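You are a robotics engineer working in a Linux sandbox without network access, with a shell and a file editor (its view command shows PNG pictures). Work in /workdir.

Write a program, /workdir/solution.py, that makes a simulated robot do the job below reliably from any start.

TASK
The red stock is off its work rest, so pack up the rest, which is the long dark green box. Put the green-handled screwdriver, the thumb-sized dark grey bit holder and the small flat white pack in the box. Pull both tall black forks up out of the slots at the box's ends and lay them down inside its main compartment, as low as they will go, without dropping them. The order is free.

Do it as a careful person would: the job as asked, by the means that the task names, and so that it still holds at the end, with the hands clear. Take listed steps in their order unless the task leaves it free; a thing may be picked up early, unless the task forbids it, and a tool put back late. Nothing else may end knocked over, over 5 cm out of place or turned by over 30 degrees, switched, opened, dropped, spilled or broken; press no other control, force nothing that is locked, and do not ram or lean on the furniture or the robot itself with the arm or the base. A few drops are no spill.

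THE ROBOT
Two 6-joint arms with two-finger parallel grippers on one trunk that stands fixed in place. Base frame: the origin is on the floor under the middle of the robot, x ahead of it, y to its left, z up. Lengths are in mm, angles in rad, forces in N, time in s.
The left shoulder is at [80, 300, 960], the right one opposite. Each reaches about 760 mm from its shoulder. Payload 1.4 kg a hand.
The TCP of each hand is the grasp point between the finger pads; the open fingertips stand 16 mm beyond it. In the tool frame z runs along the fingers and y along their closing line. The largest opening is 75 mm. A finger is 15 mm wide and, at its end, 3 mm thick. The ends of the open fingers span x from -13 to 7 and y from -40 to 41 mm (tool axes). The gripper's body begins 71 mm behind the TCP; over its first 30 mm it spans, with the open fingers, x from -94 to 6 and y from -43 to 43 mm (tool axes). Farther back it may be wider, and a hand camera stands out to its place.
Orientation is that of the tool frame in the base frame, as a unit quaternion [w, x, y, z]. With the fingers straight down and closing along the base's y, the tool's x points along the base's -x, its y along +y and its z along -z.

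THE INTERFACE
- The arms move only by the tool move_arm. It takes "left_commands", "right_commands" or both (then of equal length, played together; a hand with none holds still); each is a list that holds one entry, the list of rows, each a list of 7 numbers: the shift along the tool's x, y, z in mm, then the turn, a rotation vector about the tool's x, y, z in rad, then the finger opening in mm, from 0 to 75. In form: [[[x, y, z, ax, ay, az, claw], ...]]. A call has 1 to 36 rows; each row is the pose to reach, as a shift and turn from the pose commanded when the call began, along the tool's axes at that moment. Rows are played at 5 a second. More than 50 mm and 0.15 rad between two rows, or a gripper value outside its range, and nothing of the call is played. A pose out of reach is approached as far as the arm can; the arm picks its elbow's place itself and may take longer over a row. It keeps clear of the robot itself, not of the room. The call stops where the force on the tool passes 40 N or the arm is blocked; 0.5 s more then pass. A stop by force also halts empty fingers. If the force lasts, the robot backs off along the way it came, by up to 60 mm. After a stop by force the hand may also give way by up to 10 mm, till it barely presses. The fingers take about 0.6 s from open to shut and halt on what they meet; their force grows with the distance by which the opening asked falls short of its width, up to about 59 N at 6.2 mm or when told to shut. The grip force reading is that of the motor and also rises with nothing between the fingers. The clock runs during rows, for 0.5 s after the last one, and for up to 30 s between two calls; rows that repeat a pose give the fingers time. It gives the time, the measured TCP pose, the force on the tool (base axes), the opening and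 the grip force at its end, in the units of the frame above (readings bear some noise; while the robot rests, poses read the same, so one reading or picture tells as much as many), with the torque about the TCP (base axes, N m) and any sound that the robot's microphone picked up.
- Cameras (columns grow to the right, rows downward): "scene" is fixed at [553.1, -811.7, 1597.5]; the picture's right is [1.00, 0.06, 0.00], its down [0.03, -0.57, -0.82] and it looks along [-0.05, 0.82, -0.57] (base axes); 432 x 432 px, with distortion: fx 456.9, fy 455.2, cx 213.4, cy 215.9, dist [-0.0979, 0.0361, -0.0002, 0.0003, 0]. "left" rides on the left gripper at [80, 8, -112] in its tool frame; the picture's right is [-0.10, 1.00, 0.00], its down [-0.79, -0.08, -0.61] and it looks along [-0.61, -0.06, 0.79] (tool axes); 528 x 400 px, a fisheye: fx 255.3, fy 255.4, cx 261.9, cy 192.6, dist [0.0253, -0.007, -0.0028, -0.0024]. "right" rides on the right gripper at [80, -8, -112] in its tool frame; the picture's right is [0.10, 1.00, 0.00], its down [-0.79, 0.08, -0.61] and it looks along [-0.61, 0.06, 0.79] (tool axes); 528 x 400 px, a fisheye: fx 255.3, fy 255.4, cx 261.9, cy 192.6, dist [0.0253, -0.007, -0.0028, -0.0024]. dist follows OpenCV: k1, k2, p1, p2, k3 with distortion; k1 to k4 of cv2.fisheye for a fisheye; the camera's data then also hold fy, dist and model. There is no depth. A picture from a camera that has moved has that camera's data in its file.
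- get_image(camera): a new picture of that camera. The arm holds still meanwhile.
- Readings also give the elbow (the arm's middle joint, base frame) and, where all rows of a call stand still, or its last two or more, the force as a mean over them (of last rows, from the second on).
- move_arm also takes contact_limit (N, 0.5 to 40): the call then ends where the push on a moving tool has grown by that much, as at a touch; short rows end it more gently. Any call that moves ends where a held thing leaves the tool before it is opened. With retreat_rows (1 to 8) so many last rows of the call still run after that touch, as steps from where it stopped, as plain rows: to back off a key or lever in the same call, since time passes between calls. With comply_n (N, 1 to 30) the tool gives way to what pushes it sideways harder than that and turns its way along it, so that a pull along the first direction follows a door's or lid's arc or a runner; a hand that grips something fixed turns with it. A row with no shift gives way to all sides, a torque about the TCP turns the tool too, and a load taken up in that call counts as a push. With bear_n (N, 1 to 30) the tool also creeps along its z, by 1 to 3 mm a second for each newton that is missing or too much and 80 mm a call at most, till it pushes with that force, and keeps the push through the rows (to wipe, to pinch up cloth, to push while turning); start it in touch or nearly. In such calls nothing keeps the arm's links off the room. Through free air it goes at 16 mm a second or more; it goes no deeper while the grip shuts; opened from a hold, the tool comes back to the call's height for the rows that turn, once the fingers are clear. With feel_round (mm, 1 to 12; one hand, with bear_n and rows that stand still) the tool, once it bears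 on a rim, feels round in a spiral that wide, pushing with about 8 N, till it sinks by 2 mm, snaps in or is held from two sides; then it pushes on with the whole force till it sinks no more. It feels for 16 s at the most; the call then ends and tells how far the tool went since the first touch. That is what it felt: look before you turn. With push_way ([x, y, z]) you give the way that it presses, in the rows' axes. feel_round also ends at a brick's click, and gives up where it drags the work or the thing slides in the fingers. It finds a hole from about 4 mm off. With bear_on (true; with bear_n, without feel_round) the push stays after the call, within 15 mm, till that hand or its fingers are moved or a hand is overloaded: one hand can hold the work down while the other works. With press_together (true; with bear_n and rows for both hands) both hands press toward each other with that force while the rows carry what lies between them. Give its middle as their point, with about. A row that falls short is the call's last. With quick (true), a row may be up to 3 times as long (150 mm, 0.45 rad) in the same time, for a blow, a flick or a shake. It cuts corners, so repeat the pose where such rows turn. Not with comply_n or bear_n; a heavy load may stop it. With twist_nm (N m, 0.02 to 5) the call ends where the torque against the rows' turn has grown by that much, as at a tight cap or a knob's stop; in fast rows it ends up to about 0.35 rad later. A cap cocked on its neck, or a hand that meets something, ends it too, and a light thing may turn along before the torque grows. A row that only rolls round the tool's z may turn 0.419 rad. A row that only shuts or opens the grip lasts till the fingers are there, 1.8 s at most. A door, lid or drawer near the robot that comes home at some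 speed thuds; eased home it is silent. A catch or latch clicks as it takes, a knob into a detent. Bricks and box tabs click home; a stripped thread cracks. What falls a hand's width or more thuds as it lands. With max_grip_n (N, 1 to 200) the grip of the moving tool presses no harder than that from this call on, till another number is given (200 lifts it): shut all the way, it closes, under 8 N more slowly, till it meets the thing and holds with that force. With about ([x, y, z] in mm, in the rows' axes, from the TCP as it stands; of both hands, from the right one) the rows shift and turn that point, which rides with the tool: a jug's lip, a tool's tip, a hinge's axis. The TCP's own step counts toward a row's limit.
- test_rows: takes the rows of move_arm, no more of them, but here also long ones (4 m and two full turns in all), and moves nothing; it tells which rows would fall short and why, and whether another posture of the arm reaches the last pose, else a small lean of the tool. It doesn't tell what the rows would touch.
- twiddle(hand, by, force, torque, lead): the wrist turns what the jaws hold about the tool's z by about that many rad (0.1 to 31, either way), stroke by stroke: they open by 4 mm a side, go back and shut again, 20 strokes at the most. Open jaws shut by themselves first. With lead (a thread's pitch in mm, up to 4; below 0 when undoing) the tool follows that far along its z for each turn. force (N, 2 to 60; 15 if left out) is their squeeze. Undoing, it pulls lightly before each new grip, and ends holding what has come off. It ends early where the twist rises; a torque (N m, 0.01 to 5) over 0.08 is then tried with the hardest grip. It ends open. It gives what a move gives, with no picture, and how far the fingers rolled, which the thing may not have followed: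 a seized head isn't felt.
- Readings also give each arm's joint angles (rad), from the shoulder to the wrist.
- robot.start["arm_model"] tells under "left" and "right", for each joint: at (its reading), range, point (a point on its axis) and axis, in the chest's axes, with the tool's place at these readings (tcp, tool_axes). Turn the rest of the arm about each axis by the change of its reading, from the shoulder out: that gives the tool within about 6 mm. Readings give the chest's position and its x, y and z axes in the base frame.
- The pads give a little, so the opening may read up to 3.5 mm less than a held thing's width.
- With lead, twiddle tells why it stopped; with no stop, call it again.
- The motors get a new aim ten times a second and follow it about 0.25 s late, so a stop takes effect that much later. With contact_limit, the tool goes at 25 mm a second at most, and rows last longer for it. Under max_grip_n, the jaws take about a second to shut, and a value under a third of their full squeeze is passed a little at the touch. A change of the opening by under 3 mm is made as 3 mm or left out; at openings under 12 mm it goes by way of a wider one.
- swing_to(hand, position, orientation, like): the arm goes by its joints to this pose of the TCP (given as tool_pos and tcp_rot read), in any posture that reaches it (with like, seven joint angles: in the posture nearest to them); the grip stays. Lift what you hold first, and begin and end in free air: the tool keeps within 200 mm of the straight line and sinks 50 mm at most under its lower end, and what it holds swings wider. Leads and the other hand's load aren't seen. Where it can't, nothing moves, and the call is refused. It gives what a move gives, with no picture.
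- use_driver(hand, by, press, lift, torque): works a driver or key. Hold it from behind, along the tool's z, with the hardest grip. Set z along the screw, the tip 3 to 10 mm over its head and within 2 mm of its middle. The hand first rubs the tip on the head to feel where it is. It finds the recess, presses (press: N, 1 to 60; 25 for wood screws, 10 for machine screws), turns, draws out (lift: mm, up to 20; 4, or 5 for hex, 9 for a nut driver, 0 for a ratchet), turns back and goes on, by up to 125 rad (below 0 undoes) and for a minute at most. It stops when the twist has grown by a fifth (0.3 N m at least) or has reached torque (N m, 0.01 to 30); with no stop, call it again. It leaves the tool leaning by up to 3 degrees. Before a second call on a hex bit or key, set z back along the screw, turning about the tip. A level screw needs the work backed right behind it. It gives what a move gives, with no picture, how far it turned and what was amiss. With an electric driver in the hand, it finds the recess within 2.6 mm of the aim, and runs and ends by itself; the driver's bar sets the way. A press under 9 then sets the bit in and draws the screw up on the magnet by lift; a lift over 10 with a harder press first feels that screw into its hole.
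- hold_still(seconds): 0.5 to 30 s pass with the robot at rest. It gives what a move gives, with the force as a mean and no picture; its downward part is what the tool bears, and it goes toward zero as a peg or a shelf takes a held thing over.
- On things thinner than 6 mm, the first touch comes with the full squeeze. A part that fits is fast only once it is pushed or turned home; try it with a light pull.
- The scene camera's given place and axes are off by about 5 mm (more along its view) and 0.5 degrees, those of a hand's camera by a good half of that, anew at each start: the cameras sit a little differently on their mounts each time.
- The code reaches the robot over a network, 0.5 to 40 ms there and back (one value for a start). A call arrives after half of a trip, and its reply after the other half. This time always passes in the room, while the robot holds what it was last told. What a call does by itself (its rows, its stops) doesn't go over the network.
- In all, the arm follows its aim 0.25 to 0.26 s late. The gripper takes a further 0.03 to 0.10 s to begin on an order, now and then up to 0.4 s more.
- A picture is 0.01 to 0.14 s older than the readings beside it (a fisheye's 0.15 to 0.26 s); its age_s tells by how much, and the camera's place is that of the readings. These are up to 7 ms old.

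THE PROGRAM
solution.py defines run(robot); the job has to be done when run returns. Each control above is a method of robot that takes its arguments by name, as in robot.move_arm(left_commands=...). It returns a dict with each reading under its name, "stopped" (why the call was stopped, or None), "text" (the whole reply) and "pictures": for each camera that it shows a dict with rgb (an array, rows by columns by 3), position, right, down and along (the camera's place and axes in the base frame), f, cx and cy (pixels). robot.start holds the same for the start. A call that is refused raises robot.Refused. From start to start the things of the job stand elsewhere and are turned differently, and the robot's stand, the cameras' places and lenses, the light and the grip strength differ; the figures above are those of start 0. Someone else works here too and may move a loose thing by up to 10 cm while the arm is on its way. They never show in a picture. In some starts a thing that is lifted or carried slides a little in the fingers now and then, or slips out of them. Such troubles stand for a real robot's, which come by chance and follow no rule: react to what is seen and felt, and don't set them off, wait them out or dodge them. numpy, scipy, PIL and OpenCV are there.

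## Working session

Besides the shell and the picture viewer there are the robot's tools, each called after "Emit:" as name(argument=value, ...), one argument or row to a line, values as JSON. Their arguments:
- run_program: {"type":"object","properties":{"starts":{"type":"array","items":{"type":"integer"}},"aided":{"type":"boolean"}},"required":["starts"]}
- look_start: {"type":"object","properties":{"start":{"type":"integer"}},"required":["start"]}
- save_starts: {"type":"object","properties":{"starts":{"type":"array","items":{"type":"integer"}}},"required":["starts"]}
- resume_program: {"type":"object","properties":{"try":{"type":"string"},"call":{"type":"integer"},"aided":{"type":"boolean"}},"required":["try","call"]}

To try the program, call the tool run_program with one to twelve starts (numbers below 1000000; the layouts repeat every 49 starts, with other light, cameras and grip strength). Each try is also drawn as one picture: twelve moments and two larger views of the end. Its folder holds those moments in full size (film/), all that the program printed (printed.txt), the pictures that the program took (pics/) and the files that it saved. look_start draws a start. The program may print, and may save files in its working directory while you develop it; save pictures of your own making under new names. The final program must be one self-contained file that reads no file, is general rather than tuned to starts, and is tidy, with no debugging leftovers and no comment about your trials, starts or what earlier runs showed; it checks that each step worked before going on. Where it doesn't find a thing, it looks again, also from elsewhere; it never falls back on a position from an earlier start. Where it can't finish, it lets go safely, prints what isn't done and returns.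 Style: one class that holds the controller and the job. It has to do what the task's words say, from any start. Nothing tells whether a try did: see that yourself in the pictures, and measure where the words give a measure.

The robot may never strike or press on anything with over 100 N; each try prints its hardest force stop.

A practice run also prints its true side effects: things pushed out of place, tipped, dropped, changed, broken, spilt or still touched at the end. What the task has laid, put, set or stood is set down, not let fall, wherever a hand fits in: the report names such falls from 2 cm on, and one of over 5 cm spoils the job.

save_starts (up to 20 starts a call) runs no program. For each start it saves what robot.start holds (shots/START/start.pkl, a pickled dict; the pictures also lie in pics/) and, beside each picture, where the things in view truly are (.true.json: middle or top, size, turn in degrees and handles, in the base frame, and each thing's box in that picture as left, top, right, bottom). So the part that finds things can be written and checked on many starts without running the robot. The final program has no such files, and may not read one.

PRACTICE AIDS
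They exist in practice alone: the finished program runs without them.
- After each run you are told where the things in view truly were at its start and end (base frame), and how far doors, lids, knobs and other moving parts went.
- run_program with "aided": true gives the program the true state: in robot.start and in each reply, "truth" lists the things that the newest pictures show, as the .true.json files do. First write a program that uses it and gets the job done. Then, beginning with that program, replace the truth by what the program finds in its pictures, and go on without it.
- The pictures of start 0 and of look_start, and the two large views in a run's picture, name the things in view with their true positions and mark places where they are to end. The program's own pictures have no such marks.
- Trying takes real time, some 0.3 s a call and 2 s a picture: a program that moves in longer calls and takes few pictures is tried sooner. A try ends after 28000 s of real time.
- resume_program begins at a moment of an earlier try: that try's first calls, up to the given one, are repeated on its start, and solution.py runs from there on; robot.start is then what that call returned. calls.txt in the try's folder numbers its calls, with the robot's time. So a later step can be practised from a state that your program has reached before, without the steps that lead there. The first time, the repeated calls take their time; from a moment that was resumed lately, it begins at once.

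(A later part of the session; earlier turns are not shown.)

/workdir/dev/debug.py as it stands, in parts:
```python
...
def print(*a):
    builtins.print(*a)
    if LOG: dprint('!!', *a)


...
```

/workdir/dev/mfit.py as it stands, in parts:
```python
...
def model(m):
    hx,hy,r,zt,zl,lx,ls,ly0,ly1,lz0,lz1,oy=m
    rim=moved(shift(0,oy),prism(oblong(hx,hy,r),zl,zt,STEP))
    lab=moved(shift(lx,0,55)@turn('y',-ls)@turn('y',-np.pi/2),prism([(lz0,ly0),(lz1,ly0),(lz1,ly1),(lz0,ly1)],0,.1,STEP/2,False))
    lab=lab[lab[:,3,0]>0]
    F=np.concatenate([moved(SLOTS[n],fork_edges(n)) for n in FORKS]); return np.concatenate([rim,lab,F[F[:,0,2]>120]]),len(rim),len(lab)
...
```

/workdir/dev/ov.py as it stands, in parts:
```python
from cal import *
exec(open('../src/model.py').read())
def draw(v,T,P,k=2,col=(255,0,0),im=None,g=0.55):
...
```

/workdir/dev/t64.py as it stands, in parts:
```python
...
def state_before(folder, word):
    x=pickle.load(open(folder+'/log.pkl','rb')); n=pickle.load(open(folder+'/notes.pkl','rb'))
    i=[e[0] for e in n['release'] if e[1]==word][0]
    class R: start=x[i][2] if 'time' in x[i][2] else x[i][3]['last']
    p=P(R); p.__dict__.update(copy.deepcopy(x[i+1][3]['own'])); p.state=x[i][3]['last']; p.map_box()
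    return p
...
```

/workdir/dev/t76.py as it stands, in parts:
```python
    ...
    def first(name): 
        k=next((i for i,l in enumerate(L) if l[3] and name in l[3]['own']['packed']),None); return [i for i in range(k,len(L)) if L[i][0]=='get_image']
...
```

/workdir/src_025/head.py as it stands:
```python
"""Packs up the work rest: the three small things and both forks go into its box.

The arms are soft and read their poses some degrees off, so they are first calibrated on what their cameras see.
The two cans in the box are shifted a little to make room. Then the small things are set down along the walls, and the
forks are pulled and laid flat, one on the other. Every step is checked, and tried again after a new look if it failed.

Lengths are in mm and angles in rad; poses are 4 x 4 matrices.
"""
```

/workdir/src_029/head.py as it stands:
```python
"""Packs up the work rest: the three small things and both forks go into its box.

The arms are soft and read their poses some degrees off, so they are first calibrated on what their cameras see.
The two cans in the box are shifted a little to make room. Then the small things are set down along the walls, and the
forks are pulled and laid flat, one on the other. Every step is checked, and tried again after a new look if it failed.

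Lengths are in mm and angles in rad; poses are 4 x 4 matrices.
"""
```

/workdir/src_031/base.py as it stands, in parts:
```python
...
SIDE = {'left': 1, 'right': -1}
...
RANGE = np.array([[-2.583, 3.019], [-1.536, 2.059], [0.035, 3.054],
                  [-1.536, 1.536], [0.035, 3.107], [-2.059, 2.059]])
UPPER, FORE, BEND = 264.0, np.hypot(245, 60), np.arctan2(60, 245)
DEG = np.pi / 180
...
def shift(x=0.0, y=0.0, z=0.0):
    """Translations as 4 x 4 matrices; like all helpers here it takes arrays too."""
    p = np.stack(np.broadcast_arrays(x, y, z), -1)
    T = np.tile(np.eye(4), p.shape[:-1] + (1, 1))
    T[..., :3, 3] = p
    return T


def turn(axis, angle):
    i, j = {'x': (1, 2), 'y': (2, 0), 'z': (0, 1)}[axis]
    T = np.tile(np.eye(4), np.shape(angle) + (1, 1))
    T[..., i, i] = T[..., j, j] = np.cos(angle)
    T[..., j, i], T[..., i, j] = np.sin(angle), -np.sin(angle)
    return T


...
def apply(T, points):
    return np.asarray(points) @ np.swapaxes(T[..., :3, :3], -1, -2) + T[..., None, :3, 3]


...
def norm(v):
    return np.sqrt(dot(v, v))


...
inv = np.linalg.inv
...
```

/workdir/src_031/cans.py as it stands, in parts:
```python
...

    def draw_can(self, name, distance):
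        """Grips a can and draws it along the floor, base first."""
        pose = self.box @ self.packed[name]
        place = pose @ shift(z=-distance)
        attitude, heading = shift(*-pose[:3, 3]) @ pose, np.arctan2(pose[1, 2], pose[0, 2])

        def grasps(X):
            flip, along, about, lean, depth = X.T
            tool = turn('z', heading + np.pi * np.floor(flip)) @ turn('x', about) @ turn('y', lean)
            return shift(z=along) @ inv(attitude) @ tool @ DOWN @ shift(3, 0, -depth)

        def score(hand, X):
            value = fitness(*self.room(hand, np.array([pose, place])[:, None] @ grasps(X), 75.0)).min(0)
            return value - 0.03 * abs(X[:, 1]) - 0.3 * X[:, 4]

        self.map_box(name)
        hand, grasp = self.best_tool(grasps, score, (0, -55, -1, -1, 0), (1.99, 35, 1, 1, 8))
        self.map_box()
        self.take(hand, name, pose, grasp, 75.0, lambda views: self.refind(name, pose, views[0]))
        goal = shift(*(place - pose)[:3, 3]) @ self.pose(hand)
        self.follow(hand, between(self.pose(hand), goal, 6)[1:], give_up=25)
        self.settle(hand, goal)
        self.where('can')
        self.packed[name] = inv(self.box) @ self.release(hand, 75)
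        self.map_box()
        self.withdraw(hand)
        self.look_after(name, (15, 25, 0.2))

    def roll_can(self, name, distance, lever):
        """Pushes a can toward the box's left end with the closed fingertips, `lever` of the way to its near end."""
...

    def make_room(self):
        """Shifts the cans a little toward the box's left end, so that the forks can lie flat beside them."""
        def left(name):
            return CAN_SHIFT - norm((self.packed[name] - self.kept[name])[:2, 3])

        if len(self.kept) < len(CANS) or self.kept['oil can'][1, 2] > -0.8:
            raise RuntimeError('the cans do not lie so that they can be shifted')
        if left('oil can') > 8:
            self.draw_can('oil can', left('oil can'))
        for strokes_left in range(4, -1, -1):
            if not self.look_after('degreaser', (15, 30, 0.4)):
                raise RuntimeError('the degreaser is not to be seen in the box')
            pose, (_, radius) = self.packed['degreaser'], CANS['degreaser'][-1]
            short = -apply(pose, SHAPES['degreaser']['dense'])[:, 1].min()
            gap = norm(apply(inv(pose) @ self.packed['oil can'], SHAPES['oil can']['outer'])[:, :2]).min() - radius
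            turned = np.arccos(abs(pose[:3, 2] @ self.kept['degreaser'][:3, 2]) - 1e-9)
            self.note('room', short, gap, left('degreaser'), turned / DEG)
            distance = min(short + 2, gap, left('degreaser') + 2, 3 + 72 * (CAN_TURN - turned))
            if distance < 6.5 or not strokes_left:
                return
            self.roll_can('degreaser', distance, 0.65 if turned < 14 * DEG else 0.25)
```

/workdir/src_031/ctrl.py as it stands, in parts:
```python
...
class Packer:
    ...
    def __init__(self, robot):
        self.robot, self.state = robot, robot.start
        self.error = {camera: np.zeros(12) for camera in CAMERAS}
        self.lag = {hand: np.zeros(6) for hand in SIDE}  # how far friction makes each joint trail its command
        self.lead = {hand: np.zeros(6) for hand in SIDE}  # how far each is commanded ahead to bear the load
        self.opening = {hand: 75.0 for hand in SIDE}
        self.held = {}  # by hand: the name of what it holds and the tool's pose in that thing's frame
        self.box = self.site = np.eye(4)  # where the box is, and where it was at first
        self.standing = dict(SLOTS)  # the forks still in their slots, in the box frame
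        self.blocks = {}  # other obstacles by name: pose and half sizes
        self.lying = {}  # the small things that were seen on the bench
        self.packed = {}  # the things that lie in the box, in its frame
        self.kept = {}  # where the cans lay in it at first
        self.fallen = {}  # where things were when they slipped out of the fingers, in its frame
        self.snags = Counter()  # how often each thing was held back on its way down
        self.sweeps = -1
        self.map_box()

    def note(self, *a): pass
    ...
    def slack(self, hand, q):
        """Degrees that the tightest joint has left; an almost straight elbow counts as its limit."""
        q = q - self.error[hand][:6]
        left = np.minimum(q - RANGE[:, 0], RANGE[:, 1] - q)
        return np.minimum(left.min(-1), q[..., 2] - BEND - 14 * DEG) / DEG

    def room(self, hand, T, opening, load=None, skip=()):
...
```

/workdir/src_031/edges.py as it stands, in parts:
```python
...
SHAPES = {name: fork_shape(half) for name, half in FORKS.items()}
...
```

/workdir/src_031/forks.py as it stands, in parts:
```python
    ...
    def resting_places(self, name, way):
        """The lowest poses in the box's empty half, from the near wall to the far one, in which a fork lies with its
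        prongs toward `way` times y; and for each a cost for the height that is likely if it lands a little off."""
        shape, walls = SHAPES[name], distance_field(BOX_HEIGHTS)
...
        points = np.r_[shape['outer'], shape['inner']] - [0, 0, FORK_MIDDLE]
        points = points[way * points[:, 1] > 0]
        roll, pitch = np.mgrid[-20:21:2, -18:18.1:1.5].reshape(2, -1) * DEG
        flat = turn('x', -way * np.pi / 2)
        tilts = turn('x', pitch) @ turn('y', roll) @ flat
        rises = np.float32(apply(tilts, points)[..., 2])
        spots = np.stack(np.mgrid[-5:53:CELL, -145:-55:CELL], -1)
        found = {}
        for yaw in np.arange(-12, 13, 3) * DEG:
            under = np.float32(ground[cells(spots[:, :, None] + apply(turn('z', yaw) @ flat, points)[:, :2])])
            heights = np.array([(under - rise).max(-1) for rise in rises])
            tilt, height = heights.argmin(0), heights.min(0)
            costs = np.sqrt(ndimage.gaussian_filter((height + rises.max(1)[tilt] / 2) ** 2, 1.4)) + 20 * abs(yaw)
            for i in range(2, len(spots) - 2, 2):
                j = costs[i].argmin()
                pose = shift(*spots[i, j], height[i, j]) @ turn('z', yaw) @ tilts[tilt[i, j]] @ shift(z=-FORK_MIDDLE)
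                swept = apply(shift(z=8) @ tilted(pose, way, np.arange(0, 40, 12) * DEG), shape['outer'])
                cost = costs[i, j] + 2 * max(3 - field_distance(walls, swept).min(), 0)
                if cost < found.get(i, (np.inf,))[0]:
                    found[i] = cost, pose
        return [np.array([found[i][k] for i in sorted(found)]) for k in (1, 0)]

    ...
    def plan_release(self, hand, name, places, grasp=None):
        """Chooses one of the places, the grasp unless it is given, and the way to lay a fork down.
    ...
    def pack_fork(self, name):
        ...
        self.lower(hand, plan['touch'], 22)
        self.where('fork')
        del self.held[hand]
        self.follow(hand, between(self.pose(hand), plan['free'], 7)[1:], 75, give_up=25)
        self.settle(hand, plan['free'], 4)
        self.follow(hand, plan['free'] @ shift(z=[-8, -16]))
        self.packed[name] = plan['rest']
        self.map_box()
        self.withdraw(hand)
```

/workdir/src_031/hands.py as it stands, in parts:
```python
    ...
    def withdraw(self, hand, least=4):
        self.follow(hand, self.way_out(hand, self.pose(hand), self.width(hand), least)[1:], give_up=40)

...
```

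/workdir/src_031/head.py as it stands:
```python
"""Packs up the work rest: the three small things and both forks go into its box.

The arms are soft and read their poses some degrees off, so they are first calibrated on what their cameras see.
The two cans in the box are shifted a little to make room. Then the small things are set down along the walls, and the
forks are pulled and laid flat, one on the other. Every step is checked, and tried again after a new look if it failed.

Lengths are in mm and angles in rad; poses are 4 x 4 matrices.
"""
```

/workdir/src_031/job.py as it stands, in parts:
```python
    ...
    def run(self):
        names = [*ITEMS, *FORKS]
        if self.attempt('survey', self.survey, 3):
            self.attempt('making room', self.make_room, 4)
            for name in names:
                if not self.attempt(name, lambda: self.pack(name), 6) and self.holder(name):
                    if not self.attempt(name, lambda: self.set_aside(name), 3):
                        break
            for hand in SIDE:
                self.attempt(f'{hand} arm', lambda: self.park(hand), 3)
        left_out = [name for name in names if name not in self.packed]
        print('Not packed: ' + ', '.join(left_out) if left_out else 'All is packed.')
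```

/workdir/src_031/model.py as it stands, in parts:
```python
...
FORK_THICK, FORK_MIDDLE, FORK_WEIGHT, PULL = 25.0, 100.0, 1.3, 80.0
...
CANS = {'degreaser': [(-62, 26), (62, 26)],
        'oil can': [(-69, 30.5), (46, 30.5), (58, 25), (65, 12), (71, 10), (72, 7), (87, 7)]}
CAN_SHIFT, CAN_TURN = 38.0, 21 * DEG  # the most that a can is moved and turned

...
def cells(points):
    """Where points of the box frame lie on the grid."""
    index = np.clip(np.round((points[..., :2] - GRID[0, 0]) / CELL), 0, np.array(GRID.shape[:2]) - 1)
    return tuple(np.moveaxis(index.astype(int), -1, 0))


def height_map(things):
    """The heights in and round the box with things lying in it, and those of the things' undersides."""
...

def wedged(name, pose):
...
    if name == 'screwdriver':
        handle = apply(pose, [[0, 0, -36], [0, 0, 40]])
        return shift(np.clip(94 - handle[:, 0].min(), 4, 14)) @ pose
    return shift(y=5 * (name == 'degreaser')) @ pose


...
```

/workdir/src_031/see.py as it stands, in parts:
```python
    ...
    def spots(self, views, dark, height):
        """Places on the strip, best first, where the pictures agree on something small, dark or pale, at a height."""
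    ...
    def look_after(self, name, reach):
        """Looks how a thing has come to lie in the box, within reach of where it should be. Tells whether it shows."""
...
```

View /workdir/view/a.png

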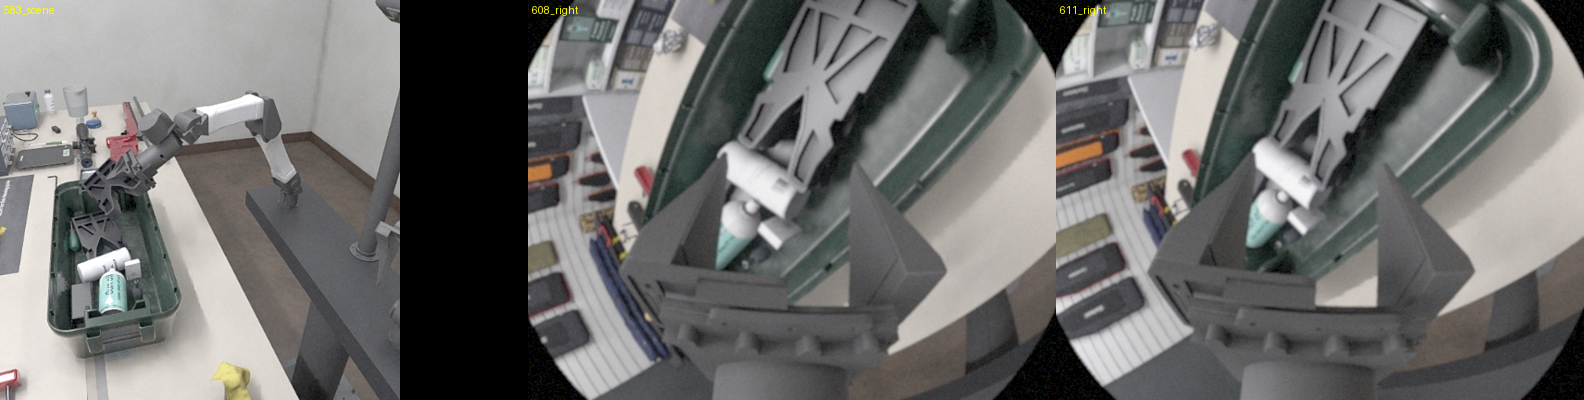

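```bash
cd /workdir && python3 - <<'EOF'
def sub(f, a, b):
    s=open(f).read(); assert s.count(a)==1, (f,a); open(f,'w').write(s.replace(a,b))
# A: elbow
sub('src/ctrl.py', '''        """Degrees that the tightest joint has left; an almost straight elbow counts as its limit."""
        q = q - self.error[hand][:6]
        left = np.minimum(q - RANGE[:, 0], RANGE[:, 1] - q)
        return np.minimum(left.min(-1), q[..., 2] - BEND - 14 * DEG) / DEG
''', '''        """Degrees that the tightest joint has left. An almost straight elbow magnifies friction into force, so it
        counts as a limit, and one to keep well away from."""
        q = q - self.error[hand][:6]
        left, bent = np.minimum(q - RANGE[:, 0], RANGE[:, 1] - q), q[..., 2] - BEND - 14 * DEG
        return np.min([left.min(-1), bent, bent / 3], 0) / DEG
''')
sub('src/ctrl.py', '''        self.sweeps = -1
''', '''        self.sweeps, self.draws = -1, 0  # count the looks along the strip and the goes at the oil can
''')
# B, C: cans
sub('src/cans.py', '''    def draw_can(self, name, distance):
        """Grips a can and draws it along the floor, base first."""
        pose = self.box @ self.packed[name]
        place = pose @ shift(z=-distance)
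''', '''    def draw_can(self, name, distance):
        """Grips a can and draws it along the floor, base first, to that distance from where it lay at first."""
        pose = self.box @ self.packed[name]
        place = shift(*(self.box @ self.kept[name] @ shift(z=-distance) - pose)[:3, 3]) @ pose
''')
sub('src/cans.py', '''        self.withdraw(hand)
        self.look_after(name, (15, 25, 0.2))
''', '''        self.withdraw(hand)
''')
s=open('src/cans.py').read()
s=s[:s.index('    def make_room(self):')]+'''    def make_room(self):
        """Shifts the cans a little toward the box's left end, so that the forks can lie flat beside them."""
        def displacement(name):
            if not self.look_after(name, (15, 30, 0.4)):
                raise RuntimeError(f'the {name} is not to be seen in the box')
            return (self.packed[name] - self.kept[name])[:2, 3]

        if len(self.kept) < len(CANS) or self.kept['oil can'][1, 2] > -0.8:
            raise RuntimeError('the cans do not lie so that they can be shifted')
        while True:
            drawn = displacement('oil can') if self.draws else np.zeros(2)
            if (drawn[1] > CAN_SHIFT / 2 and norm(drawn) < CAN_SHIFT + 6) or self.draws > 4:
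                break
            self.draws += 1
            self.draw_can('oil can', CAN_SHIFT)
        expected = np.inf
        for strokes_left in range(6, -1, -1):
            left = CAN_SHIFT - norm(displacement('degreaser'))
            pose, (_, radius) = self.packed['degreaser'], CANS['degreaser'][-1]
            short = -apply(pose, SHAPES['degreaser']['dense'])[:, 1].min()
            gap = norm(apply(inv(pose) @ self.packed['oil can'], SHAPES['oil can']['outer'])[:, :2]).min() - radius
            turned = np.arccos(abs(pose[:3, 2] @ self.kept['degreaser'][:3, 2]) - 1e-9)
            self.note('room', short, gap, left, turned / DEG, expected)
            distance = min(short + 2, gap, left, 3 + 72 * (CAN_TURN - turned))
            if distance < 6 or not strokes_left:
                return
            distance += np.clip((short - expected) / 2, 0, 5)  # part of what the last stroke lost before it bore
            expected = short - distance
            self.roll_can('degreaser', distance, 0.65 if turned < 14 * DEG else 0.25)

'''
open('src/cans.py','w').write(s)
sub('src/model.py','CAN_SHIFT, CAN_TURN = 38.0,','CAN_SHIFT, CAN_TURN = 40.0,')
sub('src/job.py',"self.make_room, 4)","self.make_room, 6)")
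# D: resting places
sub('src/model.py','''def wedged(name, pose):
    """A thing's pose in the box once a fork's edge has wedged it aside: what is round rolls away a little."""
''','''def wedged(name, pose, give):
    """A thing's pose in the box once a fork has wedged it aside: the screwdriver rolls up to the far wall, and the
    degreaser as far as it gives."""
''')
sub('src/model.py',"shift(y=5 * (name == 'degreaser'))","shift(y=give * (name == 'degreaser'))")
sub('src/forks.py','''        ground, _ = height_map({thing: wedged(thing, pose) for thing, pose in self.packed.items()})
''','''        grounds = [height_map({thing: wedged(thing, pose, give) for thing, pose in self.packed.items()})[0]
                   for give in (8, 0)]
''')
sub('src/forks.py','''            under = np.float32(ground[cells(spots[:, :, None] + apply(turn('z', yaw) @ flat, points)[:, :2])])
            heights = np.array([(under - rise).max(-1) for rise in rises])
            tilt, height = heights.argmin(0), heights.min(0)
            costs = np.sqrt(ndimage.gaussian_filter((height + rises.max(1)[tilt] / 2) ** 2, 1.4)) + 20 * abs(yaw)
            for i in range(2, len(spots) - 2, 2):
                j = costs[i].argmin()
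                pose = shift(*spots[i, j], height[i, j]) @ turn('z', yaw) @ tilts[tilt[i, j]] @ shift(z=-FORK_MIDDLE)
''','''            covered = cells(spots[:, :, None] + apply(turn('z', yaw) @ flat, points)[:, :2])
            under = np.float32([ground[covered] for ground in grounds])
            heights = np.array([(under - rise).max(-1) for rise in rises])
            tilt, height = heights.argmin(0), heights.min(0)
            squares = np.mean((height + rises.max(1)[tilt] / 2) ** 2, 0)
            costs = np.sqrt(ndimage.gaussian_filter(squares, 1.4)) + 20 * abs(yaw)
            for i in range(2, len(spots) - 2, 2):
                j = costs[i].argmin()
                attitude = turn('z', yaw) @ tilts[tilt[0, i, j]]
                pose = shift(*spots[i, j], height[0, i, j]) @ attitude @ shift(z=-FORK_MIDDLE)
''')
EOF
tail -c 200 src/cans.py | cat -A | tail -4; tail -c 100 src_031/cans.py | cat -A | tail -3
./build.sh && cat > dev/t68.py <<'EOF'
"""all fork plans on logged states"""
import sys, glob, time
sys.argv, args = sys.argv[:1], sys.argv[1:]
exec(open('/workdir/dev/t64.py').read().split("def job")[0])
def job(f):
    out=[]
    for name in ('wide fork','narrow fork'):
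        p=state_before(f,name); t=time.process_time()
        ways=[p.resting_places(name,w) for w in (1,-1)]; t=time.process_time()-t
        ways=[pl for pl in ways if pl[1].min()<min(c.min() for _,c in ways)+20]
        line='%s %s short %.0f (%.0fs) '%(f[-12:],name[:4],-apply(p.packed['degreaser'], SHAPES['degreaser']['dense'])[:, 1].min(),t)
        for pl in ways:
            for hand in SIDE:
                p.plan_release(hand,name,pl); b=p.last
                if b[3]>-260: line+='| %s %+d v%.0f %s last %.0f '%(b[1][0],b[2],b[3],b[5][0].round().astype(int).tolist(),b[4][5])
        out.append(line)
    return '\n'.join(out)
fs=[f[:-8] for pat in args for f in sorted(glob.glob('/workdir/runs/%s*/log.pkl'%pat))]
with Pool(2) as pool:
    for r in pool.imap(job,fs): print(r,flush=True)
EOF
OMP_NUM_THREADS=1 OPENBLAS_NUM_THREADS=1 timeout 570 python3 dev/t68.py 030 026 024_start184 024_start141 024_start158
```

```text
expected) / 2, 0, 5)  # part of what the last stroke lost before it bore$
            expected = short - distance$
            self.roll_can('degreaser', distance, 0.65 if turned < 14 * DEG else 0.25)$
$
       return$
            self.roll_can('degreaser', distance, 0.65 if turned < 14 * DEG else 0.25)$
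_start349659 wide short 12 (6s) | l +1 v-88 [10, -122, 24] last 4 | r +1 v-101 [5, -125, 24] last 12 | l -1 v-143 [35, -112, 37] last 4 | r -1 v-97 [25, -112, 24] last 4 
_start349659 narr short 12 (7s) | l +1 v-185 [35, -118, 58] last 4 | r +1 v-189 [30, -120, 57] last 4 | l -1 v-187 [20, -98, 51] last 4 | r -1 v-185 [35, -100, 51] last 6 
_start819656 wide short 10 (6s) | l +1 v-98 [15, -122, 24] last 10 | r +1 v-105 [15, -122, 24] last 13 | r -1 v-101 [25, -112, 24] last 12 
_start819656 narr short 10 (7s) | l +1 v-185 [5, -128, 51] last 7 | r +1 v-212 [20, -123, 58] last 5 | l -1 v-182 [20, -98, 51] last 5 | r -1 v-181 [35, -102, 51] last 5 
_start865305 wide short 3 (5s) | l +1 v-101 [20, -120, 24] last 11 | r +1 v-97 [15, -120, 24] last 12 | r -1 v-97 [20, -105, 24] last 10 
_start865305 narr short 3 (7s) | l +1 v-174 [35, -120, 53] last 4 | r +1 v-201 [15, -125, 51] last 10 | l -1 v-161 [35, -100, 51] last 7 | r -1 v-159 [35, -100, 51] last 5 
0_start98029 wide short 6 (5s) | r +1 v-96 [15, -122, 24] last 12 | r -1 v-90 [15, -108, 24] last 12 
0_start98029 narr short 6 (6s) | r +1 v-177 [15, -125, 50] last 6 | r -1 v-170 [20, -98, 50] last 5 
26_start1000 wide short 13 (6s) | l +1 v-92 [10, -120, 24] last 12 | r +1 v-137 [10, -120, 24] last 21 | r -1 v-135 [35, -115, 37] last 9 
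26_start1000 narr short 13 (6s) | l +1 v-183 [10, -125, 50] last 4 | l -1 v-195 [35, -90, 61] last 4 | r -1 v-196 [35, -90, 61] last 4 
26_start1003 wide short 4 (5s) | r +1 v-81 [15, -120, 24] last 5 | r -1 v-80 [20, -108, 24] last 4 
26_start1003 narr short 4 (6s) | r +1 v-174 [5, -125, 50] last 4 | r -1 v-165 [35, -100, 51] last 6 
026_start993 wide short 1 (5s) | l +1 v-114 [15, -120, 24] last 19 | r +1 v-76 [20, -120, 24] last 4 | r -1 v-71 [15, -105, 24] last 4 
026_start993 narr short 1 (6s) | l +1 v-184 [35, -120, 53] last 5 | r +1 v-166 [10, -125, 49] last 4 | l -1 v-165 [35, -100, 49] last 8 | r -1 v-160 [35, -100, 49] last 5 
024_start184 wide short 16 (6s) | l +1 v-177 [25, -123, 39] last 12 | r +1 v-106 [5, -125, 24] last 12 | r -1 v-117 [25, -115, 24] last 9 
024_start184 narr short 16 (6s) | l +1 v-201 [25, -118, 60] last 4 | r +1 v-191 [35, -118, 59] last 4 | l -1 v-200 [30, -92, 60] last 4 | r -1 v-194 [35, -102, 49] last 6 
024_start141 wide short 7 (5s) | l +1 v-159 [30, -120, 34] last 14 | r +1 v-81 [10, -122, 24] last 4 | r -1 v-78 [25, -110, 24] last 4 
024_start141 narr short 7 (6s) | l +1 v-193 [35, -120, 56] last 4 | r +1 v-174 [5, -128, 49] last 4 | l -1 v-178 [35, -100, 49] last 7 | r -1 v-170 [20, -98, 49] last 5 
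024_start158 wide short 4 (6s) | r +1 v-95 [20, -120, 24] last 7 | r -1 v-85 [20, -108, 24] last 4 
024_start158 narr short 4 (6s) | r +1 v-181 [20, -125, 48] last 7 | r -1 v-169 [25, -98, 47] last 5 
```

```bash
cd /workdir && ls && cat build.sh && wc -l src/* solution.py
```

```text
__pycache__
build.sh
debug.txt
dev
pics
runs
shots
solution.py
src
src_021
src_022
src_024
src_025
src_029
src_031
start0
view
#!/bin/bash
# ./build.sh [dev/expN.py]: without an argument builds the final program (logging lines stripped)
cd /workdir
cat src/{base,model,edges,ctrl,see,hands,cans,forks,items,job}.py > dev/lib.py
cat src/head.py dev/lib.py src/run.py | grep -v -E '^ *(self\.(note|where|peek)\(|def (note|where|peek)\()' | python3 -c "
import sys,re
s=sys.stdin.read(); sys.stdout.write(re.sub(r'\n\n\n+(?= )','\n\n',s))" > dev/final.py
if [ -n "$1" ]; then cat dev/lib.py dev/debug.py $1 > solution.py; else cp dev/final.py solution.py; fi
   153 src/base.py
   107 src/cans.py
   269 src/ctrl.py
   212 src/edges.py
   201 src/forks.py
    80 src/hands.py
     8 src/head.py
    99 src/items.py
    82 src/job.py
   151 src/model.py
     4 src/run.py
   292 src/see.py
  1631 solution.py
  3289 total
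```

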